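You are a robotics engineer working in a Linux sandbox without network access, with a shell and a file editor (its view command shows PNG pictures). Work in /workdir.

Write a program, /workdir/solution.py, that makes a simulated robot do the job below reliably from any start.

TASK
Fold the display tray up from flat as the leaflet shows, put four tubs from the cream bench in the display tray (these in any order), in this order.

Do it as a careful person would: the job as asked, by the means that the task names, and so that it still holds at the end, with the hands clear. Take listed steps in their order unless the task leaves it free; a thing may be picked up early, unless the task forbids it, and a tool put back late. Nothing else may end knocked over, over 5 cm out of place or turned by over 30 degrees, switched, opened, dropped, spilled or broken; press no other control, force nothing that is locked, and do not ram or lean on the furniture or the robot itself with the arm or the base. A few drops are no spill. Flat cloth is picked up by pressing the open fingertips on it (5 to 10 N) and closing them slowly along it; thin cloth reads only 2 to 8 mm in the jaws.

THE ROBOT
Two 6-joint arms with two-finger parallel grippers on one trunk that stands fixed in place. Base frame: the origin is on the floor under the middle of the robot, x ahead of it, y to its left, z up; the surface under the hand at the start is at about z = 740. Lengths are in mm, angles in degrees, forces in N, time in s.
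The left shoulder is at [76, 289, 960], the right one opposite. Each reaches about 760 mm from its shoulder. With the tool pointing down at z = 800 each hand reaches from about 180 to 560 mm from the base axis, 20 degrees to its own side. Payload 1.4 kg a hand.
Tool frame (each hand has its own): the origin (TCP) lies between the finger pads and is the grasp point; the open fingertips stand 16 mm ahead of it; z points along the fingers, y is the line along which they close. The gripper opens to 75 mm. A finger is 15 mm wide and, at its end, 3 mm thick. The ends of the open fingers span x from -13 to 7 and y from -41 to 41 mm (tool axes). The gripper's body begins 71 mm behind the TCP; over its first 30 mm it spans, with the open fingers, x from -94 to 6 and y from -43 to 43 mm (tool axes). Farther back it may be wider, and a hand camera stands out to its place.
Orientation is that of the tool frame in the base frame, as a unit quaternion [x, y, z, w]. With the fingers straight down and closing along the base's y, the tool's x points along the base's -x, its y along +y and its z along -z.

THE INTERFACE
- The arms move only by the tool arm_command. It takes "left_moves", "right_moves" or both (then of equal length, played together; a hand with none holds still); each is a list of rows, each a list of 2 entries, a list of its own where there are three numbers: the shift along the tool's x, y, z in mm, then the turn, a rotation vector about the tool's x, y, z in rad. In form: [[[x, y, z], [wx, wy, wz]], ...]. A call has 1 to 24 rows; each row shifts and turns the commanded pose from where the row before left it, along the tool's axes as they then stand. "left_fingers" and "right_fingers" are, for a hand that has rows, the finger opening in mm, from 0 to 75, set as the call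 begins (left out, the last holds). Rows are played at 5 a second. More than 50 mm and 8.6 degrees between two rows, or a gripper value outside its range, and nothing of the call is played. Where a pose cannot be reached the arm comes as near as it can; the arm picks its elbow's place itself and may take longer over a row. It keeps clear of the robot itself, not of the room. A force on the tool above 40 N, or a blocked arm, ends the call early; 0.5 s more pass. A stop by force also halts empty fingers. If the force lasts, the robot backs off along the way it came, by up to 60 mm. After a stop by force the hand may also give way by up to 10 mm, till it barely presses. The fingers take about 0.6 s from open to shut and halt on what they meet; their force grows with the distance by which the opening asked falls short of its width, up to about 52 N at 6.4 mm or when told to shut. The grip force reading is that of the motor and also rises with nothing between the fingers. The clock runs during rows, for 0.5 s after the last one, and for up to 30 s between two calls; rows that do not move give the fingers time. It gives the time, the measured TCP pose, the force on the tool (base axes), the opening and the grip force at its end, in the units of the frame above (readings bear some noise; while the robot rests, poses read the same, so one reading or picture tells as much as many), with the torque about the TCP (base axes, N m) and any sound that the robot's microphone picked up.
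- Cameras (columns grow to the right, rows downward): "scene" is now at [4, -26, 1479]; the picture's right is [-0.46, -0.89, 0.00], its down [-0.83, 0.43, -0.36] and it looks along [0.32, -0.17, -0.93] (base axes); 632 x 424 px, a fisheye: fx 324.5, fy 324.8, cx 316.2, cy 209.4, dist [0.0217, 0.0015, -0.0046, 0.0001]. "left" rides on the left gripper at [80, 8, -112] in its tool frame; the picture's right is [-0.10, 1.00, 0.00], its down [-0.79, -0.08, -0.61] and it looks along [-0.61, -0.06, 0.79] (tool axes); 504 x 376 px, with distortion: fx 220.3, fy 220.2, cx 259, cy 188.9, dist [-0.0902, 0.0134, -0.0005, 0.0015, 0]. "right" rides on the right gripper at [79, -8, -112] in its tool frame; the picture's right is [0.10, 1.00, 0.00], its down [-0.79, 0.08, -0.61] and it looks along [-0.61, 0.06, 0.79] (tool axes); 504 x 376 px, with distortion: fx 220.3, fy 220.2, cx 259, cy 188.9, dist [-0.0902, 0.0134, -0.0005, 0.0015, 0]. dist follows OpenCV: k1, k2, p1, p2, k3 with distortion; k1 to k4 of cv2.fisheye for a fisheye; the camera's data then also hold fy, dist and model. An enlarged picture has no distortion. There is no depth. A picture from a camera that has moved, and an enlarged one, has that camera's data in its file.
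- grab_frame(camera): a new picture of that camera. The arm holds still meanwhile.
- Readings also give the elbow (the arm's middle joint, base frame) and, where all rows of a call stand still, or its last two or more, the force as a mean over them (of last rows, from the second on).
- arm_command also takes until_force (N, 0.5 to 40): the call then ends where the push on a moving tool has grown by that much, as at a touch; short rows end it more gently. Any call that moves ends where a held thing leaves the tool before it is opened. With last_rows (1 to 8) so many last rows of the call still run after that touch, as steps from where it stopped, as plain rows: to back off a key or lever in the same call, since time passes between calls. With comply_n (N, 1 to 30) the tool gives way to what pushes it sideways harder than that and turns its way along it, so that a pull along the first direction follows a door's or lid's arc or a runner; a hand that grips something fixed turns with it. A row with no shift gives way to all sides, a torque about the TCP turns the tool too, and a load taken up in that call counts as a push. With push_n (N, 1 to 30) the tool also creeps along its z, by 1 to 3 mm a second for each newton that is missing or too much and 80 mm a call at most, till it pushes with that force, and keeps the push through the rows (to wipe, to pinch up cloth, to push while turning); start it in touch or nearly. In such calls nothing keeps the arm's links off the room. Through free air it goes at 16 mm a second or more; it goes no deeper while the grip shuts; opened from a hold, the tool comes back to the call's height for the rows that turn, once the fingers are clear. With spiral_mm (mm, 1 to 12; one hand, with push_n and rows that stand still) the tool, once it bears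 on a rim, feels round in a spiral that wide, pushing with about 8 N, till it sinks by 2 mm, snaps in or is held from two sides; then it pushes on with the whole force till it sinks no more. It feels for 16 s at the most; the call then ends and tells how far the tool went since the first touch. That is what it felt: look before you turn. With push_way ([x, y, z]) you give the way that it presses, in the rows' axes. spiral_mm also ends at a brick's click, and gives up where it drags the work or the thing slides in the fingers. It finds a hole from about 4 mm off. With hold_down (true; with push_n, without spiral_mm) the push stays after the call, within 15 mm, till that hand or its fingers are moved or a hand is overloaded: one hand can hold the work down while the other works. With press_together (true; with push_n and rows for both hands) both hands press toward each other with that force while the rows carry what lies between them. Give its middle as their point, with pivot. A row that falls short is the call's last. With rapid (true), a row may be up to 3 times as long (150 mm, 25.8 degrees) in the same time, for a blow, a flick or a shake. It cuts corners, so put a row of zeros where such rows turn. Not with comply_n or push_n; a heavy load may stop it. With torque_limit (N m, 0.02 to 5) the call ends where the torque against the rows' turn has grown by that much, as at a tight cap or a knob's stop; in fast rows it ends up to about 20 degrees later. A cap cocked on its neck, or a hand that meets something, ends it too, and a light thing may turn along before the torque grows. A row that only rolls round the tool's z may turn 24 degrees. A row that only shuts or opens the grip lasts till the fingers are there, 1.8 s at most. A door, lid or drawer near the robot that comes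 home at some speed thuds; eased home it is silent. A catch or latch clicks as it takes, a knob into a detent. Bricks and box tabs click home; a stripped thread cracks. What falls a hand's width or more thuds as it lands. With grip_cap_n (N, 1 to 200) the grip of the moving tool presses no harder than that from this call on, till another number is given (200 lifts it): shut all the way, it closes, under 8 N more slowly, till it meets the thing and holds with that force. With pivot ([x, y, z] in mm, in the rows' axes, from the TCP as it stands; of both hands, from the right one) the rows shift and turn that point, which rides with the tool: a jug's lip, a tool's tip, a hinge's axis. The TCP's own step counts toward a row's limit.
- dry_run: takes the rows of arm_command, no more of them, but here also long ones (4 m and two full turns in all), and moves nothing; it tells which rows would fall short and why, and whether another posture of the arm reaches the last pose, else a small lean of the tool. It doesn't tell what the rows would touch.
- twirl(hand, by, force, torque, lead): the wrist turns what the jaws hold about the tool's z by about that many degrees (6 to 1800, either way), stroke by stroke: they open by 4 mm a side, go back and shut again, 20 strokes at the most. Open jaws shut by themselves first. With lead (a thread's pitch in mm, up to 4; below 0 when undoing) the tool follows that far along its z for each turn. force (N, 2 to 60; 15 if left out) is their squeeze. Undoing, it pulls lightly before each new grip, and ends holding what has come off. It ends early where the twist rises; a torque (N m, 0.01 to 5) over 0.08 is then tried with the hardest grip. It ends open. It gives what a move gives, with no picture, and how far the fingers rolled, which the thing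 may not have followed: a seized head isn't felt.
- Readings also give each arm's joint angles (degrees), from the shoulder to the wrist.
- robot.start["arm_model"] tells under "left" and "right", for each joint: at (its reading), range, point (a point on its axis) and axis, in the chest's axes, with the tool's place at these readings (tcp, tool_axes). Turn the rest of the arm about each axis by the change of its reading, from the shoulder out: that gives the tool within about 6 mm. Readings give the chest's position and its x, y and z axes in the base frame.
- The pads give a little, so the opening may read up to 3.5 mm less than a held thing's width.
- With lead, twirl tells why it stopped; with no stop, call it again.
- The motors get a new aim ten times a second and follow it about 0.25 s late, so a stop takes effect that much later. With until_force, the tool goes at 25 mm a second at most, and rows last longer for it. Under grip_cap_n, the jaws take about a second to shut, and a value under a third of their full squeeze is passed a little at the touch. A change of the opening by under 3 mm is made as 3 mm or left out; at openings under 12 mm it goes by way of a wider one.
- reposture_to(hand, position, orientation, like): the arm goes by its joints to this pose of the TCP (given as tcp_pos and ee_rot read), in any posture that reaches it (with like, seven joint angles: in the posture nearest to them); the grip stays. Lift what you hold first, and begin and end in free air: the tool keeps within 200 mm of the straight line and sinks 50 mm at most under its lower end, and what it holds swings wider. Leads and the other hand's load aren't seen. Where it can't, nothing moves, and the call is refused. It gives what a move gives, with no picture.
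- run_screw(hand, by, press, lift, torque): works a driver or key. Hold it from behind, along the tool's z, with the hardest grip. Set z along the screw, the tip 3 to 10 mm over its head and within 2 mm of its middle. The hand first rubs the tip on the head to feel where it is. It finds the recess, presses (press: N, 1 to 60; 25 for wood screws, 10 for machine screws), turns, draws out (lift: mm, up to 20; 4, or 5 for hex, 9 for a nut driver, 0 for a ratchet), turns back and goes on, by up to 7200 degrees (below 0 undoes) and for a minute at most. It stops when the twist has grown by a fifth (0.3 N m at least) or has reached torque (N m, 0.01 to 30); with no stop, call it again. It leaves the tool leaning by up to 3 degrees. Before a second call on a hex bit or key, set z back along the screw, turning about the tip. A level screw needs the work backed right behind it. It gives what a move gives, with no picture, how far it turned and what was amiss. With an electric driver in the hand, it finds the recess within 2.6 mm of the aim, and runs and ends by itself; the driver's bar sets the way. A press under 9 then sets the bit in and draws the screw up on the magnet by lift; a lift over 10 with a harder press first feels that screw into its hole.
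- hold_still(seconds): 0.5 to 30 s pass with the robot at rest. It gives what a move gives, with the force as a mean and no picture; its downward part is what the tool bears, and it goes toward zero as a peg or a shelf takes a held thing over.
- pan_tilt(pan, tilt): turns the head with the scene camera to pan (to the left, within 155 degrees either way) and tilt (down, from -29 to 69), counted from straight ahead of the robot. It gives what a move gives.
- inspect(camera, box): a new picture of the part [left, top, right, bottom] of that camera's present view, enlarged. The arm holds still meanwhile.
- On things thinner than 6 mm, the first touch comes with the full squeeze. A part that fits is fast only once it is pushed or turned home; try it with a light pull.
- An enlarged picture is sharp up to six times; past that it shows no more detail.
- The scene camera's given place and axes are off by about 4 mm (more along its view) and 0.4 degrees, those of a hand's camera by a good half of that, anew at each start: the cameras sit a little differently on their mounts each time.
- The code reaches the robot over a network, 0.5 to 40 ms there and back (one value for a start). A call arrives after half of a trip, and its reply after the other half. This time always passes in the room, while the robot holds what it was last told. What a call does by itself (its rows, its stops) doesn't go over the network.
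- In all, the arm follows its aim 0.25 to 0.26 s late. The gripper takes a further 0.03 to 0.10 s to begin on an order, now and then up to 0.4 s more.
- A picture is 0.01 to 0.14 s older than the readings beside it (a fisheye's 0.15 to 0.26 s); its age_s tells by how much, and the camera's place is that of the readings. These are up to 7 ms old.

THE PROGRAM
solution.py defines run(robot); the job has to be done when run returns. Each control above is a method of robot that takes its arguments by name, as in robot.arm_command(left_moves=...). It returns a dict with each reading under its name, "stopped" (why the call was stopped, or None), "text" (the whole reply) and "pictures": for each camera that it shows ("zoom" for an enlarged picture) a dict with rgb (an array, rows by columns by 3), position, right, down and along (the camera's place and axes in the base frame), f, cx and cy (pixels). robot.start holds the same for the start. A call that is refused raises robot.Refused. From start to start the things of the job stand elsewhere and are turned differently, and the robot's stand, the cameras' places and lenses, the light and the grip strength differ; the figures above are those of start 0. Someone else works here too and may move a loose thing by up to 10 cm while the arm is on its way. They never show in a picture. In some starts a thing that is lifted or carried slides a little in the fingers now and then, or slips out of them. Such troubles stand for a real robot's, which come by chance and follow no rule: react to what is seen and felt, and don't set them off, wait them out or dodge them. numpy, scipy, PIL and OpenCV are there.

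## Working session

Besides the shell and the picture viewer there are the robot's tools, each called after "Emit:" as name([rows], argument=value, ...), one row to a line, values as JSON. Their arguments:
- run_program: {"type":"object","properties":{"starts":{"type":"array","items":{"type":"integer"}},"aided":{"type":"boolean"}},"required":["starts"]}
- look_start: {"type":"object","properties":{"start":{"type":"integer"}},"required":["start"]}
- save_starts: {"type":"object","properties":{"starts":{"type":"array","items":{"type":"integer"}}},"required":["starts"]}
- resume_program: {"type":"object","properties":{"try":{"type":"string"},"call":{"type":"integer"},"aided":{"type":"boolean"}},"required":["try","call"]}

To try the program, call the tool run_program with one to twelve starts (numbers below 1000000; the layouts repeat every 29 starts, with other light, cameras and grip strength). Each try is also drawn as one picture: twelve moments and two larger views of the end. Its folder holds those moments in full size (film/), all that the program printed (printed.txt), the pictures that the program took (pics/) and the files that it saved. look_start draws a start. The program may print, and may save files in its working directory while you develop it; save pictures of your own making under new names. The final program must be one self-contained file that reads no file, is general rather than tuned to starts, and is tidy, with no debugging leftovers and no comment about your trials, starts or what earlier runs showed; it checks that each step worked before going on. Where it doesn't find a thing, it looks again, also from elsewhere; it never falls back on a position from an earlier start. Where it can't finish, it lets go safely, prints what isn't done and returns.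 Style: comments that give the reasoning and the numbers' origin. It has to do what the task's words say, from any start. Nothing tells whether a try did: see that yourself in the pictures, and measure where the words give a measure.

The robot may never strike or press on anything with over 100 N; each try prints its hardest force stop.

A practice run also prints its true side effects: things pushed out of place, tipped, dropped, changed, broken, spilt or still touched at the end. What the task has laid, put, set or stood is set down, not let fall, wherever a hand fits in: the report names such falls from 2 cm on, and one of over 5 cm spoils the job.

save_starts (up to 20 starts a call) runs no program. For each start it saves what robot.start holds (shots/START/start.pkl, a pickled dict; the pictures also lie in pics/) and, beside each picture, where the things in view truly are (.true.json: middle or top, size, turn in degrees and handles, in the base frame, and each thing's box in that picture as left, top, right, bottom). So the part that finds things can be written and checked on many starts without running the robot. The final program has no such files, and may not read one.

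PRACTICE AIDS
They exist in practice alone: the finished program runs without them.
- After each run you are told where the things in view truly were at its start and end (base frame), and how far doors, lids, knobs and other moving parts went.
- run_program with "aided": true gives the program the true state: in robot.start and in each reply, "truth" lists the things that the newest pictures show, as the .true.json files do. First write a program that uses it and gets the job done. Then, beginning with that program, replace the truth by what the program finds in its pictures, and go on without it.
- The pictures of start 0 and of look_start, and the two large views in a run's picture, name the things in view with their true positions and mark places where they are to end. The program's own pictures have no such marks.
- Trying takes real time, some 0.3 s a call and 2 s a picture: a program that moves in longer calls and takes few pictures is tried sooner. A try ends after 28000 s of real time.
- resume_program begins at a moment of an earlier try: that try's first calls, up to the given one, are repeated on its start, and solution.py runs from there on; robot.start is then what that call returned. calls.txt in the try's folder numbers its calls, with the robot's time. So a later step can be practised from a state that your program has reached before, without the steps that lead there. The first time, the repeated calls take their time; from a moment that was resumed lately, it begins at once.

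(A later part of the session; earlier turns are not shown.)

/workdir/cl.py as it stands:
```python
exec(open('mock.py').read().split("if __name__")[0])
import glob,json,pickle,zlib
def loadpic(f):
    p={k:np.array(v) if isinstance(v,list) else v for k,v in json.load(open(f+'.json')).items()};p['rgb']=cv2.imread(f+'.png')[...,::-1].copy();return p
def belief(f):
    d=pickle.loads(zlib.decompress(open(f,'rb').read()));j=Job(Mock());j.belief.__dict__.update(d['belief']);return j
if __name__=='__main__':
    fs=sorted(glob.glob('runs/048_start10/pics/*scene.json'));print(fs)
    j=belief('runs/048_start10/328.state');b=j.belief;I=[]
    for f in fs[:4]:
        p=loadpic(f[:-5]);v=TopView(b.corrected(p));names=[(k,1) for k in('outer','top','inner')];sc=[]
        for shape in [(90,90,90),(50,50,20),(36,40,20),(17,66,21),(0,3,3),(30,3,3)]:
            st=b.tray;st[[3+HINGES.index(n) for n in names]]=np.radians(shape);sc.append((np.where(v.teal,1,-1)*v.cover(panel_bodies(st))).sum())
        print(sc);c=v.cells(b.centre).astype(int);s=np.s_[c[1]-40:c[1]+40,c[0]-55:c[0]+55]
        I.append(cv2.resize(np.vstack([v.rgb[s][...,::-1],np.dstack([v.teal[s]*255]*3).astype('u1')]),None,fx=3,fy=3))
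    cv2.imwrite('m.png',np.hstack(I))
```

```bash
cd /workdir; sed -n 1,440p fin/c_job.py
```

```text
# ---------------------------------------------------------------- looking

class Lookout:
    """Finds the tray and the tubs, and keeps the belief in step with the pictures."""

    # Head pan and tilt, and where the left hand waits (the right one mirrors it). The first
    # view shows the whole bench past the arms; the others uncover what those hid.
    VIEWS = [((0, 60), (230, 430, 980)), ((25, 55), (90, 540, 1010)), ((-25, 55), (330, 150, 1000))]
    SLOT = 36.0  # a tub this far off both axes has 23 mm to the next and 18 mm to the walls

    def __init__(self, robot, hands, belief):
        self.robot, self.hands, self.belief = robot, hands, belief
        self.gaze = self.scene = self.bench = None
        self.tubs, self.filled, self.free = [], [], []

    def picture(self, camera):
        return self.robot.grab_frame(camera=camera)["pictures"][camera]

    def enlarged(self, camera, pic, point, half):
        """The square, half mm each way, round a point in that camera's present picture."""
        height, width = pic["rgb"].shape[:2]
        size = np.clip(half * pic["f"] / norm(point - pic["position"]), 20, height / 2 - 1)
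        middle = np.clip(project(pic, point), size, [width - size, height - size])
        box = [int(v) for v in (*(middle - size), *(middle + size))]
        return self.robot.inspect(camera=camera, box=box)["pictures"]["zoom"]

    def close_up(self, point, half):
        return self.enlarged("scene", self.scene, point, half)

    def from_hand(self, hand):
        """Pictures lag the readings, so the hand first stands still for a row."""
        self.hands.play({hand: [self.hands.meant[hand]]})
        return self.picture(hand)

    def tray_from(self, hand):
        return self.belief.see_tray(self.from_hand(hand), hand, self.hands.reading(hand))

    def confirm_tray(self, hand):
        """Refines the tray's pose from close by, and notices if it has been moved."""
        self.belief.set_pose(self.belief.centre, self.belief.yaw, 3)
        if not self.tray_from(hand) and not self.belief.see_tray(self.tray_close_up()):
            raise Interrupted("the tray is not where it was")

    def tray_astray(self, pic):
        """An arm may hide card, but it cannot make any show outside the tray's outline."""
        view = TopView(self.belief.corrected(pic))
        known = cv2.dilate(view.cover(panel_bodies(self.belief.tray)), disc(1))
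        known |= cv2.dilate((orangeness(view.rgb) > 0.5).astype("u1"), disc(3))  # the tubs' labels
        near = (norm(view.places - self.belief.centre) < 220) & (self.bench.leaflet > 0)
        self.astray = (view.teal & near & (known == 0)).sum()
        return self.astray > 20  # cells: a strip 4 mm wide along half a wall

    def tray_close_up(self):
        return self.close_up(on_bench(self.belief.centre), 235)

    def tubs_from(self, hand, around):
        pic = self.from_hand(hand)
        return find_tubs(self.belief.corrected(pic, hand, self.hands.reading(hand)), around, 130)

    def angle_of(self, name, hand, lowest, highest):
        """The angle of a wall or an ear, by the head's camera or else the hand's; None if unseen."""
        angles = np.arange(lowest, highest, 1.0)
        middle = panel_bodies(self.belief.tray)[list(PANELS).index(name)].mean(0)
        seen = self.belief.measure_hinge(self.belief.corrected(self.close_up(middle, 110)), name, angles)
        if not seen:
            pic = self.belief.corrected(self.from_hand(hand), hand, self.hands.reading(hand))
            seen = self.belief.measure_hinge(pic, name, angles)
        return self.belief.hinge(*name) if seen else None

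    def park(self, place=VIEWS[0][1]):
        self.hands.swing({hand: Aim(np.multiply(place, [1.0, SIDE[hand], 1]), DOWN) for hand in HANDS})

    def survey(self, ends_begun, complete):
        """Looks for the tray and all four tubs, from one view after another till they are seen."""
        self.tubs, self.filled, tray_seen = [], [], False
        for gaze, place in self.VIEWS:
            self.park(place)
            if gaze != self.gaze:
                self.gaze = gaze
                self.robot.pan_tilt(pan=gaze[0], tilt=gaze[1])
                self.robot.hold_still(seconds=0.5)
            self.scene = self.picture("scene")
            if tray_seen:
                self.locate_tubs(complete)
            elif self.locate_tray(ends_begun, complete):
                tray_seen = True
                self.locate_tubs(complete)
                if complete:
                    self.look_into_tray()
            if len(self.tubs) + len(self.filled) >= 4:
                return
        if not tray_seen:
            raise Unfinished("the tray is nowhere to be seen")

    def locate_tray(self, ends_begun, complete):
        belief = self.belief
        view = TopView(belief.corrected(self.scene))
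        for search in (False, True) if self.bench else (True,):
            if search and not belief.search_tray(view):
                return False
            belief.set_pose(belief.centre, belief.yaw, 12 if search else 6)
            for end in ends_begun:
                belief.classify_end(view, end)
            if belief.see_tray(self.tray_close_up(), least=0.3 if complete else 0.5):
                self.bench = self.bench or BenchMap(view, view.cover(panel_bodies(belief.tray)))
                if search or not (complete and self.tray_astray(self.scene)):
                    return True
        return False

    def locate_tubs(self, complete):
        for tub in find_tubs(self.belief.corrected(self.scene), (450, 0), 600):
            new = all(norm(tub - other) > TUB_RADIUS for other in self.tubs)
            if new and not (complete and self.in_tray(tub)) and self.bench.to_edge(tub[None])[0] > -20:
                self.tubs.append(tub)

    def views_into_tray(self):
        """The head's camera, and then each hand's, which see it in other light."""
        centre = self.belief.centre
        yield self.belief.corrected(self.close_up(on_bench(centre, 60), 130))
        for hand in HANDS:
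            # From 120 mm short of the tray's middle, the fingers hide nothing of its inside.
            self.hands.swing({hand: Aim(on_bench(centre - (120, 0), 200), DOWN)}, fingers={hand: 75})
            pic = self.belief.corrected(self.from_hand(hand), hand, self.hands.reading(hand))
            self.park()
            yield pic

    def look_into_tray(self):
        """A slot counts as free only if all the orange in the tray is accounted for."""
        centre, turn = self.belief.centre, rot_z(self.belief.yaw)[:2, :2]
        slots = centre + grid((0, 0), self.SLOT, 2 * self.SLOT) @ turn.T
        mouth = on_bench(centre + grid((0, 0), 72, 3) @ turn.T, WALL)
        for pic in self.views_into_tray():
            lids = [lid for lid in find_lids(pic, centre) if self.in_tray(lid)]
            # 40 points are 360 square mm, a sixth of what the least visible tub shows.
            clear = stray_orange(pic, mouth, lids + self.tubs) < 40
            if clear:
                break
        # A tub 15 mm off its slot is in the next one's way, and so counts as still to be placed.
        for lid in lids:
            (self.filled if len(lids) == 4 or norm(slots - lid).min() < 15 else self.tubs).append(lid)
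        self.free = [slot for slot in slots if clear and all(norm(slot - lid) > 15 for lid in self.filled)]

    def in_tray(self, place):
        return np.abs((place - self.belief.centre) @ rot_z(self.belief.yaw)[:2, :2]).max() < WALL_CREASE

    def calibrate(self):
        """Each hand looks at the flat blank from four poses that spread its joints widely."""
        hands, belief = self.hands, self.belief
        looks = [((-70, 60, 160), 0, 0, 0), ((-30, 90, 125), -70, -20, 0),
                 ((-100, 60, 115), -50, 0, -25), ((0, 30, 125), 45, -20, -10)]
        for hand in HANDS:
            sign, good, tips_seen = SIDE[hand], 0, False
            for shift, yaw, sideways, forward in looks:
                p = on_bench(belief.centre) + np.multiply(shift, [1, sign, 1])
                R = rot_x(sideways * sign) @ rot_y(forward) @ rot_z(yaw * sign) @ DOWN
                easy = np.array([360, 200 * sign, p[2]])  # the middle of the hand's reach
                aims = (Aim(p + (easy - p) * u, R) for u in np.linspace(0, 1, 21))
                aim = next((aim for aim in aims if hands.reaches(hand, [aim], 4)), None)
                if aim is None:
                    continue
                hands.swing({hand: aim}, fingers={hand: 75})
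                pic, reading = self.from_hand(hand), hands.reading(hand)
                if not tips_seen:
                    tips = self.enlarged(hand, pic, reading[0] + reading[1] @ [6, 0, TIP], 54)
                    tips_seen = belief.see_fingertips(tips, hand, reading, hands.opening(hand))
                good += belief.see_tray(pic, hand, reading)
            if good < 3:
                raise Interrupted(f"the {hand} hand did not see the blank where it was")
            hands.swing({hand: Aim(np.array([340, 260 * sign, BENCH + 200]), DOWN)})


# ---------------------------------------------------------------- moving the tubs

class Porter:
    """Carries a tub from one place to another, upright and just clear of what is in between."""

    GRIP = 66.0    # the fingertips are then 30 mm down the tub and still above the tray's walls
    HOVER = 135.0  # the open fingertips clear the lids by 39 mm
    TOUCH = 12     # more than the joints' friction adds to the force on a straight way down

    def __init__(self, hands, lookout, belief):
        self.hands, self.lookout, self.belief = hands, lookout, belief

    def grasp_at(self, hand, place, lean, others):
        """The cost and orientation of the best grasp here that has this lean, or None."""
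        out = place - self.hands.arms[hand].turret
        options = []
        for turn in range(-60, 61, 10):
            R = rot_z(heading(out) + turn) @ rot_y(-lean) @ DOWN
            # Corners of the open fingers at the height of the lids.
            corners = [place + (R @ [x, y, 0])[:2] for x in (6, -25) for y in (-42, 42)]
            gap = min([norm(corners - other).min() - TUB_RADIUS for other in others] + [25])
            options.append((0.1 * abs(turn) + 3 * (25 - gap), R))
        for cost, R in sorted(options, key=lambda option: option[0]):
            # 10 mm either way allow for what the close look may still correct.
            aims = [Aim(on_bench(place + unit(out) * shift, height), R) for shift, height
                    in ((10, self.HOVER), (10, self.GRIP), (-10, self.GRIP))]
            if self.hands.reaches(hand, aims):
                return cost, R
        return None

    def route(self, tub, goal, R, R1, others, offset):
        """Aims along the straight way, with the tub's foot 15 mm over what lies beneath it."""
        shares = np.linspace(0, 1, int(norm(goal - tub) / 25) + 2)
        places = tub + np.outer(shares, goal - tub)
        heights = np.full(len(places), 15.0)
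        tray = np.vstack(panel_bodies(self.belief.tray))
        walls = tray[tray[:, 2] > BENCH + 8, :2]
        if len(walls):
            heights[norm(places[:, None] - walls).min(1) < 45] = WALL + CARD + 15
            heights[norm(places - self.belief.centre) < WALL_CREASE] = WALL + CARD + 15
        for other in others:
            # Over the tray only the tub passes the lids; on the bench the fingers do as well.
            heights[norm(places - other) < np.where(heights > WALL, 62, 84)] = TUB_HEIGHT + CARD + 15
        heights = maximum_filter1d(heights, 3)
        turns = [rot_z(heading((R1 @ R.T)[:, 0]) * u) for u in shares]
        return [Aim(on_bench(place, height) + turn @ offset, turn @ R)
                for place, height, turn in zip(places, heights, turns)]

    def plan(self, hand, tub, goal, others):
        """The most upright grasp that reaches all the way. Past 40 degrees the camera meets tubs."""
        plans = []
        for lean in range(0, 41, 5):
            start = self.grasp_at(hand, tub, lean, others)
            end = start and self.grasp_at(hand, goal, lean, others)
            if end and self.hands.reaches(hand, self.route(tub, goal, start[1], end[1], others,
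                                                           UP * self.GRIP)[::2]):
                plans.append((lean + start[0] + end[0], start[1], end[1]))
                if start[0] + end[0] < 10:
                    break
        return min(plans, key=lambda plan: plan[0])[1:] if plans else None

    def carry(self, wishes, floor):
        """Of the tubs and their goals, in the order wished, serves the first that a hand can."""
        for tub, goal in wishes:
            others = [other for other in self.lookout.tubs + self.lookout.filled if other is not tub]
            if any(norm(goal - other) < 2 * TUB_RADIUS + 6 for other in others):
                continue
            for hand in sorted(HANDS, key=lambda hand: norm(tub - self.hands.arms[hand].turret)):
                if self.plan(hand, tub, goal, others):
                    return self.transfer(hand, tub, goal, others, floor)
        raise Interrupted("no hand can carry a tub there")

    def transfer(self, hand, tub, goal, others, floor):
        tub, R, R1 = self.approach(hand, tub, goal, others)
        offset = self.pick(hand, tub, R)
        route = self.route(tub, goal, R, R1, others, offset)
        try:
            self.hands.move({hand: route}, step=30)
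            if self.lookout.in_tray(goal) and self.lookout.tray_astray(self.lookout.picture("scene")):
                raise Interrupted("the tray has been moved")
            self.put_down(hand, on_bench(goal, floor) + R1 @ R.T @ offset, R1)
        except Interrupted:
            if self.holds_tub(hand):
                self.take_back(hand, on_bench(tub) + offset, R)
            raise

    def approach(self, hand, tub, goal, others):
        """Hovers over the tub and looks, and follows it if it has been moved meanwhile."""
        for _ in range(4):
            plan = self.plan(hand, tub, goal, others)
            if plan is None:
                break
            self.hands.swing({hand: Aim(on_bench(tub, self.HOVER), plan[0])}, fingers={hand: 75})
            seen = [place for place in self.lookout.tubs_from(hand, tub)
                    if all(norm(place - other) > TUB_RADIUS for other in others)]
            if not seen:
                break
            expected, tub = tub, min(seen, key=lambda place: norm(place - tub))
            if norm(tub - expected) < 10:
                return (tub, *plan)
        raise Interrupted("the tub is not where it was")

    def holds_tub(self, hand):
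        return abs(self.hands.opening(hand) - (2 * TUB_RADIUS - 2)) < 6  # the pads give by 2 mm

    def lower(self, hand, aim):
        """Goes down to the aim or to a touch, and returns how far above the aim that has ended.

        Friction can feign a touch, so one that comes well short of the aim is tried again."""
        for _ in range(2):
            with suppress(Touched):
                self.hands.move({hand: aim}, step=15, until_force=self.TOUCH)
            short = self.hands.pose(hand)[0][2] - aim.p[2]
            if short < 6:
                break
        return short

    def pick(self, hand, tub, R):
        """Returns where the TCP is from the middle of the tub's foot."""
        hands = self.hands
        if self.lower(hand, Aim(on_bench(tub, self.GRIP), R)) > 10:
            raise Interrupted("the fingers have met something on their way down")
        hands.grip(hand, 0, force=20, rows=3)
        if not self.holds_tub(hand):
            raise Interrupted("the fingers missed the tub")
        offset = hands.pose(hand)[0] - on_bench(tub)
        return offset - R[:, 1] * (offset @ R[:, 1])  # the fingers have centred it between them

    def put_down(self, hand, p, R):
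        """Lets go only with the tub pressed lightly on what it is to stand on."""
        hands = self.hands
        # A tub that has slid in the fingers lands a little early; walls and tubs are 49 mm high.
        if self.lower(hand, Aim(p, R, -4 * UP, (0, 0, 0))) > 15:
            raise Interrupted("the tub has met something on its way down")
        if not self.holds_tub(hand):
            raise Interrupted("the tub has slipped out")
        hands.grip(hand, 60, rows=2)
        hands.move({hand: Aim(on_bench(p[:2], self.HOVER), R)}, step=20)

    def take_back(self, hand, p, R):
        """Returns a tub, over everything else, to the place that it came from."""
        here, turned = self.hands.pose(hand)
        high = self.GRIP + TUB_HEIGHT + 15
        self.hands.move({hand: Aim(on_bench(here[:2], high), turned)}, step=20)
        self.hands.swing({hand: Aim(on_bench(p[:2], high), R)})
        self.put_down(hand, p, R)


# ---------------------------------------------------------------- working the card

class Folder:
    """Slides, turns and folds the tray. Places are (U, V, Z) in the frame of a Side."""

    def __init__(self, hands, lookout, belief):
        self.hands, self.lookout, self.belief = hands, lookout, belief
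        self.folded = set()
        self.clicks = Counter()
        self.ends_begun = set()

    def clicked(self, end):
        """Both tabs of this end were heard to go home."""
        return self.clicks[end] >= 2

    def drag(self, site, turn):
        """Slides the flat blank with both hands pressing on it; it pivots under a single one."""
        hands, centre, press = self.hands, self.belief.centre, 10
        if abs(turn) > 2:
            # The fingertips roll and bend by 19 mm before the blank follows, and then it does
            # by four fifths. It also drifts toward the robot as it turns.
            lever = np.interp(abs(wrap(self.belief.yaw + turn / 2, 180)), (15, 50), (110, 170))
            turn = np.clip(1.25 * turn + np.degrees(19 / lever) * np.sign(turn), -48, 48)
        shift = site + [0.25 * abs(turn), 0] - centre

        def spot(hand, arm, share):
            return on_bench(centre + shift * share) + rot_z(turn * share) @ arm * SIDE[hand]

        def aim(hand, arm, share, height, force=None):
            # A hand that leans forward reaches farther: a degree for each 5 mm past 420.
            far = max(norm(spot(hand, arm, u)[:2] - hands.arms[hand].turret) for u in (0, 1))
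            R = rot_x(-5 * SIDE[hand]) @ rot_y(-max(0, far - 420) / 5) @ DOWN
            return Aim(spot(hand, arm, share) + UP * height - R[:, 2] * TIP, R, force)

        def usable(arm):
            spots = np.array([spot(hand, arm, u)[:2] for hand in HANDS for u in (0, 1)])
            return self.lookout.bench.to_edge(spots).min() > 20 and all(
                hands.reaches(hand, [aim(hand, arm, u, height) for u in (0, 1) for height in (0, 90)])
                for hand in HANDS)

        # Spots 20 mm inside the outline; the pair that lies most nearly left and right is best.
        rim = [(168, 0), (168, 30), (166, 60), (140, 102), (110, 106), (65, 110), (30, 110), (0, 110)]
        arms = [rot_z(self.belief.yaw) @ [x * sx, y * sy, 0] for x, y in rim
                for sx in (-1, 1) for sy in (-1, 1)]
        arms.sort(key=lambda arm: abs(wrap(heading(arm) + turn / 2 - 90, 360)))
        arm = next(filter(usable, arms[:10]), None)
        if arm is None:
            raise Interrupted("the hands cannot both press on the blank")
        hands.swing({hand: aim(hand, arm, 0, 90) for hand in HANDS}, fingers=dict.fromkeys(HANDS, 0))
        hands.move({hand: aim(hand, arm, 0, 12) for hand in HANDS})
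        hands.move({hand: aim(hand, arm, 0, 4, -press * UP) for hand in HANDS}, step=6)

        def tip(hand):
            p, R = hands.pose(hand)
            return p + R[:, 2] * TIP

        def force(hand, share):
            # The card slides on the bench with a friction coefficient of about 0.55.
            return press * (0.55 * unit(spot(hand, arm, share + 0.01) - spot(hand, arm, share)) - UP)

        for hand in HANDS:
            self.belief.feel_height(hand, tip(hand)[2] - BENCH, CARD)
        level = {hand: tip(hand)[2] - BENCH for hand in HANDS}
        shares = np.linspace(0, 1, int(max(abs(turn) / 4, norm(shift) / 10, 3)) + 1)
        for part in np.array_split(shares, len(shares) // 3):
            hands.move({hand: [aim(hand, arm, u, level[hand], force(hand, u)) for u in part]
                        for hand in HANDS}, step=38)
            # A hand that is held back digs in, so it gives way by the arm's 0.7 mm per N.
            for hand in HANDS:
                level[hand] += 0.7 * max(hands.reply[hand + "_ft_force"][2] - 2 * press, 0)
        self.belief.set_pose(site, self.belief.yaw + 0.7 * turn, 12)
        # Easing off where the hands have got to, not where they were sent, leaves the blank put.
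        hands.move({hand: [Aim(hands.pose(hand)[0] + UP * rise, aim(hand, arm, 1, 0).R) for rise in (0, 10)]
                    for hand in HANDS}, step=12)
        hands.move({hand: aim(hand, arm, 1, 90) for hand in HANDS})

    def swivel(self, site, turn):
        """Takes an upright long wall between the fingers and slides the tray to a new pose."""
        hands, belief = self.hands, self.belief

        def path(p, R, turn, count):
            centre = on_bench(belief.centre)
            return [Aim(centre + (on_bench(site) - centre) * u + rot_z(turn * u) @ (p - centre),
                        rot_z(turn * u) @ R) for u in np.linspace(0, 1, count)]

        def grasp(side, lean, back, along):
            return side.aim((WALL_CREASE + 5, along, 25), lean, back)

        def drawn_back(aim, distance):
            return Aim(aim.p - aim.R[:, 2] * distance, aim.R)

        def feasible(choice):
            hand, side, turn, *tilt = choice
            aims = path(*grasp(side, *tilt)[:2], turn, 16)
            return hands.reaches(hand, aims + [drawn_back(aims[0], 90), drawn_back(aims[-1], 55)], 4)

        # A quarter turn may go either way. Tilting the hand along the wall adds to its reach.
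        turns = [turn, turn - 180 * np.sign(turn)] if abs(turn) > 60 else [turn]
        tilts = [(10, 20, -40), (8, 25, -45), (5, 30, -48), (2, 35, -50), (0, 42, -50)]
        choices = [(hand, Side(belief, (0, sy, 0), SIDE[hand] * flip), way, *tilt)
                   for flip in (1, -1) for tilt in tilts for hand in HANDS for way in turns
                   for sy in (-1, 1) if ("wall", sy) in self.folded]
        choice = next(filter(feasible, choices), None)
        if choice is None:
            raise Interrupted("no hand can turn the tray from there")
        hand, side, turn, *tilt = choice
        hands.swing({hand: drawn_back(grasp(side, *tilt), 90)}, fingers={hand: 44})
        self.lookout.confirm_tray(hand)
        hands.move({hand: [drawn_back(grasp(side, *tilt), 30), grasp(side, *tilt)]}, step=15)
        hands.grip(hand, 0, force=20)
        if not 1 < hands.opening(hand) < 6:
            raise Interrupted("the fingers missed the wall")
        p, R = hands.pose(hand)
        aims = path(p + UP * 1.5, R, turn, int(max(abs(turn) / 4.5, norm(site - belief.centre) / 10)) + 3)
        try:
            hands.move({hand: aims})
        finally:
            p1, R1 = hands.pose(hand)
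            belief.set_pose((p1 + R1 @ R.T @ (on_bench(belief.centre) - p))[:2],
```

```bash
cd /workdir; sed -n 441,870p fin/c_job.py
```

```text
                            belief.yaw + heading((R1 @ R.T)[:, 0]), 6)
        hands.grip(hand, 44)
        hands.move({hand: drawn_back(Aim(aims[-1].p, R1), 55)}, step=15)

    # The other hand pins the base with its shut fingertips, leaning 25 degrees away so that
    # the wrists stay apart.

    @staticmethod
    def pinning(side, press=21, outward=0):
        return side.aim((-10, 0, CARD + 1), -25, force=(outward, 0, -press))

    def pin(self, hand, side):
        hands, holder = self.hands, OTHER[hand]
        hands.swing({holder: side.aim((-10, 0, 95), -25)}, fingers={holder: 0})
        self.lookout.confirm_tray(holder)
        hands.move({holder: side.aim((-10, 0, 12), -25)})
        hands.move({holder: [self.pinning(side, 2), self.pinning(side)]}, step=6)
        height = side.place_of(hands.pose(holder))[2]
        if height > 12:
            raise Interrupted("the holding hand did not get down to the base")
        self.belief.feel_height(holder, height, CARD - 3.3)  # the slanting fingers bend by 3.3 mm
        hands.swing({hand: side.aim((150, 0, 110), 5)}, fingers={hand: 60})
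        self.lookout.confirm_tray(hand)

    def unpin(self, hand, side):
        self.hands.move({OTHER[hand]: side.aim((-10, 0, 8), -25)}, step=8)
        self.hands.move({OTHER[hand]: side.aim((-20, 0, 100), -25)})

    def lift_edge(self, hand, side, name, crease, length, press, pull):
        """Nothing gets under flat card: a fingertip presses on its edge and lifts it by friction.

        The panel springs back to a third or so of that, which leaves a gap for the next stroke."""
        hands, edge = self.hands, crease + length

        def finger(place, force=None):
            return side.aim(place, 5, force=force, offset=30)

        for attempt in range(4):
            if length * np.sin(np.radians(self.belief.hinge(*name))) > 9:
                return
            if attempt == 3:
                raise Interrupted("the edge of the card does not come up")
            hands.move({hand: [finger((edge + 5, 0, 70)), finger((edge + 5, 0, 12))]}, fingers={hand: 60})
            hands.move({hand: finger((edge + 3, 0, 1), (0, 0, -5))}, step=5)
            level = side.place_of(hands.pose(hand), 30)[2]
            hands.move({hand: finger((edge - 1.5, 0, level), (-max(press, 10), 0, -7)),
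                        OTHER[hand]: self.pinning(side, outward=press / 2)}, step=5)
            # The finger bends unseen by 0.6 mm per N, so the arc is laid from where it reads.
            touch = np.clip(side.place_of(hands.pose(hand), 30)[0], edge - 11, edge + 2)
            pivot = np.array([touch - length, 0, level])
            # Briskly, since the tip creeps across the 3 mm edge as long as it is loaded.
            hands.move({hand: [finger(pivot + length * toward(a),
                                      min(a / 12, 1) * pull * toward(a + 90) - press * toward(a))
                               for a in np.linspace(0, 56, 9)]}, step=16)
            hands.move({hand: finger(pivot + (length + 18) * toward(46)),
                        OTHER[hand]: self.pinning(side)}, step=12)
            hands.move({hand: side.aim((edge, 0, length + 30), 15)})
            self.belief.set_hinge(name, 15, spread=12)
            if not self.lookout.tray_from(hand):
                self.belief.see_tray(self.lookout.tray_close_up())

    def fold_side(self, hand):
        side = Side.facing(self.belief, hand)
        wall = ("wall", side.outward[1])
        ears = {way: ("ear", side.outward[1], way * side.along[0]) for way in (1, -1)}
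        self.pin(hand, side)
        for _ in range(3):
            if wall not in self.folded:
                self.lift_edge(hand, side, wall, WALL_CREASE, WALL, press=13, pull=6)
                self.over_fold(hand, side)
                for ear in ears.values():
                    self.belief.set_hinge(ear, -37, spread=8)
                self.check(wall, hand, expected=84, least=76)
        if wall not in self.folded:
            raise Interrupted("the long wall does not stay up")
        for way, ear in 3 * list(ears.items()):
            if ear not in self.folded:
                self.fold_ear(hand, side, way)
                self.stand_wall(hand, side)
                self.check(ear, hand, expected=85, least=72)
        self.unpin(hand, side)

    def check(self, name, hand, expected, least):
        self.belief.set_hinge(name, expected)
        angle = self.lookout.angle_of(name, hand, 30, 112)
        if angle is not None and angle > least:
            self.folded.add(name)

    def over_fold(self, hand, side):
        """A crease rests at 0.6 times (its peak less 15 degrees): 161 leave the wall upright."""
        hands, pivot, peak = self.hands, np.array([WALL_CREASE, 0, CARD / 2]), 161

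        def at(angle, force):
            # The slanting fingers first scoop up the edge; from 80 degrees their tips push the face.
            scoop = WALL * toward(angle) - 15 * toward(60) + 6 * toward(-30)
            push = 37 * toward(angle) + 4 * toward(angle - 90)
            share = np.clip((angle - 55) / 25, 0, 1)
            return side.aim(pivot + scoop + (push - scoop) * share, 30, force=force * toward(angle + 90))

        hands.shut(hand)
        hands.move({hand: [side.aim((145, 0, 75), 30), side.aim((138, 0, 10), 30)]})
        # The crease takes 5.5 N here. From 144 degrees the ears meet the end flaps and have to
        # bend back, which takes up to 22 N.
        hands.move({hand: [at(25, 0), *(at(a, 5.5) for a in range(30, 141, 10)), at(148, 12), at(157, 22)]},
                   step=8)
        angle = 157
        for _ in range(4):
            u, _, z = side.place_of(hands.pose(hand)) - pivot
            missing = peak - np.degrees(np.arctan2(z, u)) % 360
            if missing < 1.2:
                break
            angle += min(0.7 * missing, 4)
            hands.move({hand: at(angle, 22 + 1.1 * (angle - 157))}, step=4)
        hands.move({hand: [*(at(a, 0) for a in range(150, 79, -10)), side.aim((125, 0, 90), 30)]}, step=12)

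    def fold_ear(self, hand, side, way):
        """Sweeps the far (1) or near (-1) ear from bent back to 150 degrees; it rests near 85.

        Fingers that overhang the ear meet its top edge, 33 mm above their tips and so ahead of
        them, and press it down. So they overhang as little as they can, and rise as they sweep,
        which draws the ear up by friction, clear of the creases in the end flap."""
        def leaning(angle, rise, force, back, lead):
            def by_angle(*values):
                return np.interp(angle, (0, 90, 150), values)

            c, _, s = toward(angle)
            radius, lead = by_angle(52, 52, 47), lead * np.interp(angle, (-80, -10), (0, 1))
            place = (by_angle(90, 85, 78) - radius * s, way * (EAR_CREASE + radius * c + lead),
                     np.interp(angle, (0, 60, 120), (10, 21, 16)) + rise)
            return side.aim(place, by_angle(20, 12, 8), back - side.stretch, force * np.array([-c, -way * s, 0]))

        def at(angle, rise=0, force=0):
            if way < 0:  # leaning back by 20 degrees stands the fingers' slanting side upright
                return leaning(angle, rise, force, *(np.interp(angle, (20, 70), v) for v in ((0, 20), (28, 13))))
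            # Leaning back gives reach; past 44 degrees the hand's camera would meet the bench.
            for back in range(3, 45):
                aim = leaning(angle, rise, force, back, 3 + 33 * np.tan(np.radians(back)))
                if self.hands.nimble(hand, aim):
                    break
            return aim

        self.hands.move({hand: [at(-80, 80), at(-80)]}, fingers={hand: 0})
        self.hands.move({hand: [at(angle, force=1.5) for angle in range(-70, 151, 10)]}, step=12)
        self.hands.move({hand: [at(130), at(120, 35), at(120, 80)]}, step=15)

    def stand_wall(self, hand, side):
        """Folding an ear drags its wall outward; a push to just past upright undoes that."""
        self.hands.move({hand: [side.aim((125, 0, 95), 25), side.aim((115, 0, 30), 25)]})
        self.hands.move({hand: side.aim((86, 0, 30), 25, force=(-4, 0, 0))}, step=8)
        self.hands.move({hand: [side.aim((112, 0, 32), 25), side.aim((135, 0, 100), 25)]}, step=20)
        self.belief.set_hinge(("wall", side.outward[1]), 84, spread=2)

    def fold_end(self, hand):
        side = Side.facing(self.belief, hand)
        end = side.outward[0]
        self.ends_begun.add(end)
        self.pin(hand, side)
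        heard = self.hands.clicks
        try:
            if self.belief.hinge("outer", end) > 80:
                self.hands.move({hand: [side.aim((84.5, 0, height), 0) for height in (100, 17)]},
                                step=15, fingers={hand: 36})
            else:
                if self.belief.hinge("top", end) < 25:
                    self.lift_edge(hand, side, ("outer", end), END_CREASE, FLAP, press=6, pull=2.5)
                    self.raise_end(hand, side)
                    self.bend_end(hand, side)
                else:
                    self.raise_bent_end(hand, side)
                self.roll_over(hand, side)
            self.tuck(hand, side)
            self.press_home(hand, side)
        finally:
            self.clicks[end] += self.hands.clicks - heard
        self.unpin(hand, side)

    def raise_end(self, hand, side):
        """Scoops up the whole end flap, as a long wall, till it stands against the ears."""
        pivot = np.array([END_CREASE, 0, CARD / 2])

        def at(angle, force):
            scoop = FLAP * toward(angle) - 12 * toward(65) + 6 * toward(-25)
            push = 78 * toward(angle) + 4 * toward(angle - 90)
            share = np.clip((angle - 55) / 25, 0, 1)
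            return side.aim(pivot + scoop + (push - scoop) * share, np.interp(angle, (50, 90), (25, 50)),
                            force=force * toward(angle + 90))

        self.hands.shut(hand)
        self.hands.move({hand: [side.aim((212, 0, 100), 25), side.aim((208, 0, 20), 25)]})
        self.hands.move({hand: [side.aim((202, 0, 6.5), 25), at(10, 0)]}, step=8)
        self.hands.move({hand: [at(angle, 2.5) for angle in np.linspace(15, 90, 12)]}, step=12)

    # An end is rolled with the fingers 40 mm apart and leaning outward by 50 degrees. The upper
    # one then lies on the inner wall, and the lower one keeps the outer wall from swinging out.

    def bend_end(self, hand, side):
        """The fingers part while the upper one keeps its spot on the flap and bends it inward."""
        fold = np.array([86, 0, WALL + CARD])
        arc = [side.aim(fold + 28 * toward(a) + 4 * toward(a - 90), 50, force=8 * toward(a + 90), offset=-20)
               for a in range(95, 146, 10)]
        self.hands.move({hand: arc}, step=38, fingers={hand: 40})
        # That has pushed the ears in by 20 degrees, and the flap would trap them there. So it is
        # drawn outward on its way down, which lets them spring back under the top strip.
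        for angle, lean in ((74, 25), (78, 5)):
            self.insist({hand: self.propping(side, angle, lean, 40, push=-2)})

    @staticmethod
    def propping(side, angle, lean, opening, push=5):
        """The lower finger against the outer wall, when that stands at this angle."""
        place = [END_CREASE, 0, CARD / 2] + 38 * toward(angle) + 2 * toward(angle - 90)
        return side.aim(place, lean, force=push * toward(angle + 90), offset=opening / 2)

    def raise_bent_end(self, hand, side):
        """An end that has sprung back half rolled would only crumple under a push from above.

        So the wide open fingers straddle it, and the lower one stands the outer wall up."""
        outer = self.belief.hinge("outer", side.outward[0])
        beside = [END_CREASE, 0, CARD / 2] + WALL * toward(outer) + 10 * toward(-50)
        self.hands.move({hand: [side.aim(beside + up * toward(40), 50, offset=37.5) for up in (70, -8)]},
                        step=20, fingers={hand: 75})
        self.hands.move({hand: [self.propping(side, a, 50, 75) for a in np.linspace(outer, 89, 6)]}, step=6)
        for opening in (63, 51, 40):
            self.insist({hand: self.propping(side, 88, 50, opening)}, fingers={hand: opening})

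    def roll_over(self, hand, side):
        """The hand rights itself about the lower fingertip, then sweeps the inner wall down.

        The fingers grip the card so well that a pinch at a wide angle would lock and pull
        the top strip open. So they close only as fast as the inner wall comes round."""
        self.insist({hand: self.propping(side, 86, 0, 40, push=3.5)})
        # The holder eases off, lest the two hands work against each other through the tray.
        for opening, place, force in ((34, (61, 0, 25), (3, 0, -3)), (26, (68, 0, 17), (4, 0, -3))):
            self.insist({hand: side.aim(place, 0, force=force, offset=-opening / 2),
                         OTHER[hand]: self.pinning(side, 12)}, step=6, fingers={hand: opening})
            if side.place_of(self.hands.pose(hand))[2] > place[2] + 10:
                raise Interrupted("the inner wall has jammed on the ears")

    def insist(self, aims, **options):
        """Card that brushes both fingers counts as held, and its leaving them ends the call."""
        for _ in range(3):
            with suppress(Slipped):
                return self.hands.move(aims, **options)
        raise Interrupted("the end wall keeps slipping from the fingers")

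    def tuck(self, hand, side):
        """Pinches the two walls together, then strokes down till the tabs click into their slots."""
        hands, heard = self.hands, self.hands.clicks
        for squeeze in (19, 24, 19, 28):
            # Outer wall, ear and inner wall make 9.5 mm, and the grip grows by 8 N for each mm
            # that the opening falls short of that. 40 N drag the tabs over the base to their slots.
            self.insist({hand: [side.aim((84.5, 0, 17), 0)] * 5}, fingers={hand: 4.3})
            if not 6 < hands.opening(hand) < 12:
                raise Interrupted("the end wall did not close over the ears")
            # The gripper locks itself, so it has to let go before it can hold more lightly.
            u, _, z = side.place_of(hands.pose(hand))
            with suppress(Slipped):
                hands.grip(hand, 13, rows=3)
            hands.grip(hand, 0, force=squeeze, rows=3)
            # Under a push of about the grip, the outer finger slides down its wall, and the
            # inner one takes its wall along.
            for down in (squeeze - 6, squeeze):
                if hands.opening(hand) < 9.9 and hands.clicks < heard + 2:
                    hands.move({hand: [side.aim((u, 0, z - 3), 0, force=(0, 0, -down))] * 2}, step=5)
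            hands.move({hand: side.aim(side.place_of(hands.pose(hand)), 0)}, step=5)
            with suppress(Slipped):
                hands.grip(hand, 26)
            if hands.clicks >= heard + 2:
                break
            self.insist({hand: side.aim((84.5, 0, 17), 0)}, step=8)
        self.insist({hand: side.aim((84, 0, 100), 0)}, step=15)

    def press_home(self, hand, side):
        """10 N on the fold's inner half seat the tabs; with much more the fingertips slide off.

        The fold is only 9 mm wide, so they step inward across it till they sink past it."""
        hands = self.hands
        hands.shut(hand)
        hands.move({hand: side.aim((87, 0, 80), 0)})
        for u in (87, 84.5, 82):
            hands.move({hand: side.aim((u, 0, 59), 0)}, step=12)
            hands.move({hand: [side.aim((u, 0, WALL + 4), 0, force=(0, 0, -f)) for f in (2, 6, 10, 10)]}, step=4)
            if u < 87 and side.place_of(hands.pose(hand))[2] < WALL - 1:
                break
            hands.move({hand: side.aim((u, 0, 59), 0)}, step=12)
        hands.move({hand: [side.aim((u, 0, 62), 0), side.aim((100, 0, 110), 5)]}, step=15)


# ---------------------------------------------------------------- the job

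class Job:
    """Chooses each next step from what was last seen."""

    # Tries allowed for each kind of step: two or three times as many as it needs.
    TRIES = {"calibrate": 3, "stand_aside": 12, "drag": 10, "fold_side": 6, "swivel": 5,
             "fold_end": 10, "stand_in_tray": 12}
    # At the near ears the hand's camera is 232 mm nearer than the tray's middle, and the robot's
    # stand keeps it 188 mm off.
    NEAREST = 420

    def __init__(self, robot):
        chest = np.array(robot.start["chest position"], float)
        arms = {hand: Arm(robot.start["arm_model"][hand], chest) for hand in HANDS}
        self.belief = belief = Belief(arms)
        self.hands = hands = Hands(robot, arms, belief)
        self.lookout = lookout = Lookout(robot, hands, belief)
        self.porter, self.folder = Porter(hands, lookout, belief), Folder(hands, lookout, belief)
        self.site, self.tries = None, Counter()

    def work(self):
        while True:
            self.lookout.survey(self.folder.ends_begun, self.folder.clicked(-1) and self.folder.clicked(1))
            step, *details = self.next_step()
            if step is None:
                return
            self.tries[step.__name__] += 1
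            if self.tries[step.__name__] > self.TRIES[step.__name__]:
                raise Unfinished(f"{step.__name__} did not succeed")
            try:
                step(*details)
            except Interrupted as reason:
                print(f"{step.__name__} was interrupted: {reason}")
                self.back_off()

    def end_locked(self, end):
        return self.folder.clicked(end) and self.belief.hinge("outer", end) > 80

    def tray_complete(self):
        return self.end_locked(-1) and self.end_locked(1)

    def side_folded(self, sy):
        return {("wall", sy), ("ear", sy, -1), ("ear", sy, 1)} <= self.folder.folded

    def next_step(self):
        belief, lookout, folder = self.belief, self.lookout, self.folder
        if self.site is None:
            return (self.calibrate,)
        if self.tray_complete():
            if len(lookout.filled) == 4:
                return (None,)
            return (self.stand_in_tray,)
        for tub in lookout.tubs:
            if self.room_at(tub[None])[0] < 0:
                return self.stand_aside, tub
        # The long walls face left and right at a yaw of 0, and the ends at 90 degrees.
        sides_done = self.side_folded(-1) and self.side_folded(1)
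        turn = wrap((90 if sides_done else 0) - belief.yaw, 180)
        slack = 1.7 if folder.folded else 1  # once begun, the tray is not shifted for a trifle
        too_near = not sides_done and belief.centre[0] < self.NEAREST
        if too_near or norm(belief.centre - self.site) > 18 * slack or abs(turn) > 7 * slack:
            return folder.swivel if folder.folded else folder.drag, self.site, turn
        for hand in HANDS:
            sx, sy, _ = Side.facing(belief, hand).outward
            if not sides_done and not self.side_folded(sy):
                return folder.fold_side, hand
            if sides_done and not self.end_locked(sx):
                return folder.fold_end, hand

    def calibrate(self):
        self.lookout.calibrate()
        self.site = self.choose_site()

    def choose_site(self):
        """Within the patch where both hands reach all their poses, the place with most room."""
        bench = self.lookout.bench
        places = grid((440, 0), 75, 5)
        places = places[(places[:, 0] >= self.NEAREST + 10) & (places[:, 0] < 475)]
        # The base (88 mm) and the fingers at the flaps' ends (205 mm) need the bench under them.
        room = np.min([bench.to_edge(places) - 88, bench.to_leaflet(places) - 205,
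                       *(bench.to_edge(places + [0, y]) - 10 for y in (-205, 205))], axis=0)
        return places[np.argmax(np.minimum(room, 35) - 0.3 * norm(places - (440, 0)))]

    def room_at(self, places):
        """How far tubs would be from what the turning blank and the folding hands sweep.

        The blank reaches 205 mm from its middle and a hand at its ends 270; to these come a
        tub's radius and some 40 mm for the scatter of the slides."""
        beside = (np.abs(places - self.site) - [150, 335]).max(1)
        return np.minimum(distance_to_segment(places, self.belief.centre, self.site) - 275, beside)

    def stand_aside(self, tub):
        bench, places = self.lookout.bench, grid((400, 0), 520, 10)
        good = (self.room_at(places) > 15) & (bench.to_edge(places) > 45) & (bench.to_leaflet(places) > 70)
        for other in self.lookout.tubs:
            good &= (norm(places - other) > 100) | (other is tub)
        places = places[good]
        # Near by, and where a hand reaches it upright: 280 to 430 mm from its turret.
        reach = np.min([norm(places - arm.turret) for arm in self.hands.arms.values()], axis=0)
        cost = norm(places - tub) + 2 * np.maximum(np.abs(reach - 355) - 75, 0)
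        self.porter.carry([(tub, place) for place in places[np.argsort(cost)[:60:6]]], floor=0)

    def stand_in_tray(self):
        """The nearest tub goes first, and the far slots are filled before the near ones."""
        lookout = self.lookout
        if not lookout.tubs:
            raise Interrupted("no other tub is seen standing on the bench")
        tubs = sorted(lookout.tubs, key=lambda place: norm(place - self.belief.centre))
        self.porter.carry([(tub, slot) for tub in tubs for slot in
                           sorted(lookout.free, key=lambda slot: norm(slot - tub) - 1.5 * slot[0])], CARD)

    def back_off(self):
        """Lets go of whatever the fingers pinch and draws both hands up out of the work."""
        hands = self.hands
        for hand in sorted(HANDS, key=lambda hand: -hands.opening(hand)):
            for _ in range(3):
                try:
                    if 1 < hands.opening(hand) < 58:
                        hands.grip(hand, 60, rows=2)
                    p, R = hands.pose(hand)
                    if p[2] < BENCH + 130:
                        p = p - 20 * R[:, 2]
                        hands.move({hand: [Aim(p, R), Aim(on_bench(p[:2], 135), R)]}, step=15)
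                    break
                except Interrupted:
                    continue

    def report(self):
        """What is still to do."""
        left = [f"long wall {i} and its ears" for i, sy in ((1, -1), (2, 1)) if not self.side_folded(sy)]
        left += [f"end wall {i}" for i, end in ((1, -1), (2, 1)) if not self.end_locked(end)]
        return ", ".join(left + [f"{4 - len(self.lookout.filled)} of the tubs"])


def run(robot):
    job = Job(robot)
    try:
        job.work()
        print("Done: the tray is folded and locked, and the four tubs stand in it.")
    except (Unfinished, Interrupted, robot.Refused) as reason:
        job.back_off()
        print(f"Stopped, because {reason}. Not done: {job.report()}.")
```

```bash
cd /workdir; ls runs | tail -15; cat dev/hooks.py; cat mk.py; cat p1.py
```

```text
074_start11018
075_start3022
076_start11018
077_start30001
077_start30002
077_start30003
077_start30004
077_start30005
077_start30006
077_start30007
077_start30008
077_start30009
077_start30010
077_start30011
077_start30012


# ======== development hooks
import sys as _sys,pickle as _pk,time as _time,base64 as _b64,zlib as _zl
np.set_printoptions(precision=1,suppress=True,linewidth=200)
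_LOG=open('log.txt','w')
def log(*a): print(*a,file=_LOG,flush=True)
def print(*a,_p=print,**k):
    _p(*a,**k)
    if 'file' not in k: log('PRINT',*a)
class Count:
    def __init__(s,r,n=0):s.r=r;s.start=r.start;s.n=n;s.Refused=r.Refused;s.truth=[];s.t=0
    def __getattr__(s,k):
        f=getattr(s.r,k)
        def g(**kw):
            s.n+=1;r=f(**kw);s.t=r.get('t',s.t)
            if r.get('pictures'):s.truth=r.get('truth',[])
            if k=='reposture_to':log('reposture',kw['hand'],np.array(r[kw['hand']+'_tcp_pos'])-kw['position'],r['stopped'])
            return r
        return g
def _caller():
    f=_sys._getframe(2)
    while f.f_code.co_name in('play','move','swing','grip','_play','from_hand','insist','shut','lower'):f=f.f_back
    return f.f_code.co_name
def _truth(tubs=False):
    T=JOB.hands.robot.truth;t=[t for t in T if t['name']=='display tray']
    s=' '.join('%s=%.0f'%(''.join(w[0] for w in t['name'][13:].split()),t['now']) for t in sorted(T,key=lambda t:t['name']) if abs(t.get('now',0))>1.6)
    if t:s='(%.0f,%.0f,%.0f|%.0f%s) '%(*t[0]['centre'],wrap(t[0]['yaw'],180),' tilt %s'%t[0]['tilt'] if t[0]['tilt'] else '')+s
    if tubs:s+=' tubs '+' '.join('(%.0f,%.0f,%.0f%s)'%(*t['centre'],' T%s'%t['tilt'] if t['tilt'] else '') for t in T if t['name']=='tub')
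    return s
_IMS=[]
def _snap(tag,cam='scene',P=None,half=130):
    L=JOB.lookout;b=JOB.belief
    if P is None:P=on_bench(b.centre,30)
    pic=L.close_up(P,half) if cam=='scene' else L.picture(cam)
    im=cv2.resize(pic['rgb'],(300,300),interpolation=cv2.INTER_AREA)[...,::-1].copy();cv2.putText(im,tag,(4,16),0,.5,(0,0,255),2);_IMS.append(im)
    k=(len(_IMS)-1)//20;I=_IMS[20*k:];I=I+[I[0]*0]*(-len(I)%5)
    cv2.imwrite('mont%d.png'%k,np.vstack([np.hstack(I[i:i+5]) for i in range(0,len(I),5)]))
    log('   SNAP',len(_IMS)-1,tag,_truth())
QUIET={'park','calibrate','tray_from','tubs_from','angle_of'}
_count=Counter()
def _play(self,paths,*a,_old=Hands.play,**kw):
    name=_caller();_count[name]+=1
    try:_old(self,paths,*a,**kw)
    except Interrupted as e:
        log('!!',name,e,[l for l in self.reply['text'].split('\n') if 'reach' in l or 'left the' in l]);_line(self,paths,name);_snap('!!'+name);raise
    if name not in QUIET:_line(self,paths,name)
    if name in TRACE:
        h=list(paths)[0];S=Side.facing(self.belief,h);_snap(name,P=S.point(60,0,30),half=110)
def _line(self,paths,name):
    for h in paths:
        S=Side.facing(self.belief,h);A=S.axes;p,R=self.reading(h);z=A.T@self.pose(h)[1][:,2]
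        heard=[l for l in self.reply['text'].split('\n') if l.startswith('heard')]
        log('%4d %5.0f %-11s'%(self.robot.n,self.robot.t,name),h[0],S.place_of(self.pose(h)),'L',np.degrees(np.arcsin([-z[0],z[1]])).round().astype(int),'e',A.T@(p-self.meant[h][0]),'F',(A.T@self.reply[h+'_ft_force']).round().astype(int),'w',self.opening(h),self.reply[h+'_grip_force'],*heard)
Hands.play=_play
def _see(self,pic,hand=None,*a,_old=Belief.see_tray,**k):
    self.quality=(0,0);r=_old(self,pic,hand,*a,**k)
    log('   see',hand or 'scene',bool(r),'q %.2f m %.0f'%self.quality,self.centre,'%.1f'%wrap(self.yaw,180),np.degrees(self.tray[3:]).round().astype(int) if self.tray[3:].max()>.01 else '','| T',_truth());return r
Belief.see_tray=_see
def _tips(self,*a,_old=Belief.see_fingertips):
    r=_old(self,*a)
    if not r:log('   no tips',a[1])
    return r
Belief.see_fingertips=_tips
def _angle(self,name,*a,_old=Lookout.angle_of):
    r=_old(self,name,*a);log('   angle',name,r and round(r),'| T',_truth());return r
Lookout.angle_of=_angle
def _tubs(self,hand,around,_old=Lookout.tubs_from):
    r=_old(self,hand,around);log('   tubs',hand,around,'->',*r,'| T',_truth(True).split('tubs')[1]);return r
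Lookout.tubs_from=_tubs
def _locate(self,complete,_old=Lookout.locate_tubs):
    _old(self,complete);log('   found',*self.tubs,'filled',len(self.filled),'| T',_truth(True).split('tubs')[1])
Lookout.locate_tubs=_locate
def _astray(self,pic,_old=Lookout.tray_astray):
    r=_old(self,pic);log('   astray',self.astray,r);return r
Lookout.tray_astray=_astray
def stray_orange(pic,points,tubs,_old=stray_orange):
    r=_old(pic,points,tubs);log('   stray',r,*tubs);return r
def _parts(j):return dict(job=j,belief=j.belief,hands=j.hands,lookout=j.lookout,folder=j.folder,porter=j.porter)
def _save(j,name):
    skip=('robot','belief','hands','lookout','folder','porter','arms','bench','scene','reply')
    d={k:{a:v for a,v in o.__dict__.items() if a not in skip} for k,o in _parts(j).items()}
    d['reply']={k:v for k,v in j.hands.reply.items() if k not in('pictures','truth')};d['start']=j.hands.robot.model
    d['scene']={**j.lookout.scene,'rgb':np.zeros(j.lookout.scene['rgb'].shape,'u1')};B=j.lookout.bench;d['bench']=(B.edge.round().astype('i2'),B.leaflet.round().astype('i2'));d['n']=j.hands.robot.n
    open('%d.state'%d['n'],'wb').write(_zl.compress(_pk.dumps(d)))
def _next(self,_old=Job.next_step):
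    _save(self,'');r=_old(self)
    log('STEP',self.hands.robot.n,'t %.0f'%self.hands.robot.t,'real %.0f'%(_time.time()-_T0),r[0] and r[0].__name__,*r[1:],'site',self.site)
    if r[0] and r[0].__name__==STOP or sum(self.tries.values())>=STEPS:raise SystemExit
    return r
Job.next_step=_next
def _init(self,robot,_old=Job.__init__):
    global JOB;JOB=self
    if not BLOB:robot.model={k:robot.start[k] for k in('arm_model','chest position')};return _old(self,robot)
    d=min((_pk.loads(_zl.decompress(_b64.b64decode(b))) for b in BLOB),key=lambda d:abs(d['reply']['t']-robot.start.get('t',0))+norm(np.subtract(d['reply']['left_joint angles'],robot.start.get('left_joint angles',0))));robot.model=d['start'];robot.start={**d['reply'],**d['start']};robot.n=d['n'];_old(self,robot)
    for k,o in _parts(self).items():o.__dict__.update(d[k])
    L=self.lookout;L.scene=d['scene'];L.bench=B=BenchMap.__new__(BenchMap);B.edge,B.leaflet=(a.astype('f4') for a in d['bench']);B.view=TopView.__new__(TopView)
    self.hands.adrift=set(d['hands'].get('adrift',()));self.tries.clear();self.folder.ends_begun=set(self.folder.ends_begun)
Job.__init__=_init
_run=run
def run(robot):
    global _T0;_T0=_time.time();robot=Count(robot)
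    try:
        if 'experiment' in globals():experiment(Job(robot))
        else:_run(robot)
    except SystemExit:pass
    log('END t %.0f real %.0f'%(robot.t,_time.time()-_T0))
# python3 mk.py [final] [trace=a,b] [stop=step] [from=RUN:CALL] [exp=NAME]
import sys,base64
o=dict(a.split('=') if '=' in a else (a,1) for a in sys.argv[1:])
s=''.join(open(f'fin/{f}.py').read() for f in('a_base','b_motion','c_job'))
if 'final' not in o:
    blob=None
    if 'from' in o:blob=[base64.b64encode(open('runs/%s/%s.state'%tuple(x.split(':')),'rb').read()) for x in o['from'].split(',')]
    s+='\nTRACE=%r\nSTOP=%r\nBLOB=%r\nSTEPS=%d\n'%(o.get('trace','').split(','),o.get('stop'),blob,int(o.get('steps',99)))+open('dev/hooks.py').read()
    if 'exp' in o:s+=open(f'dev/{o["exp"]}.py').read()
compile(s,'s','exec');open('solution.py','w').write(s)
exec(open('cl.py').read().split("if __name__=='__main__':\n    fs")[0])
def job(f):
    d=pickle.loads(zlib.decompress(open(f,'rb').read()));m=Mock();m.start={**d['reply'],**d['start']};j=Job(m)
    for k,o in dict(job=j,belief=j.belief,hands=j.hands,lookout=j.lookout,folder=j.folder,porter=j.porter).items():o.__dict__.update(d[k])
    L=j.lookout;L.scene=d['scene'];L.bench=B=BenchMap.__new__(BenchMap);B.edge,B.leaflet=(a.astype('f4') for a in d['bench']);B.view=TopView.__new__(TopView);return j
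```

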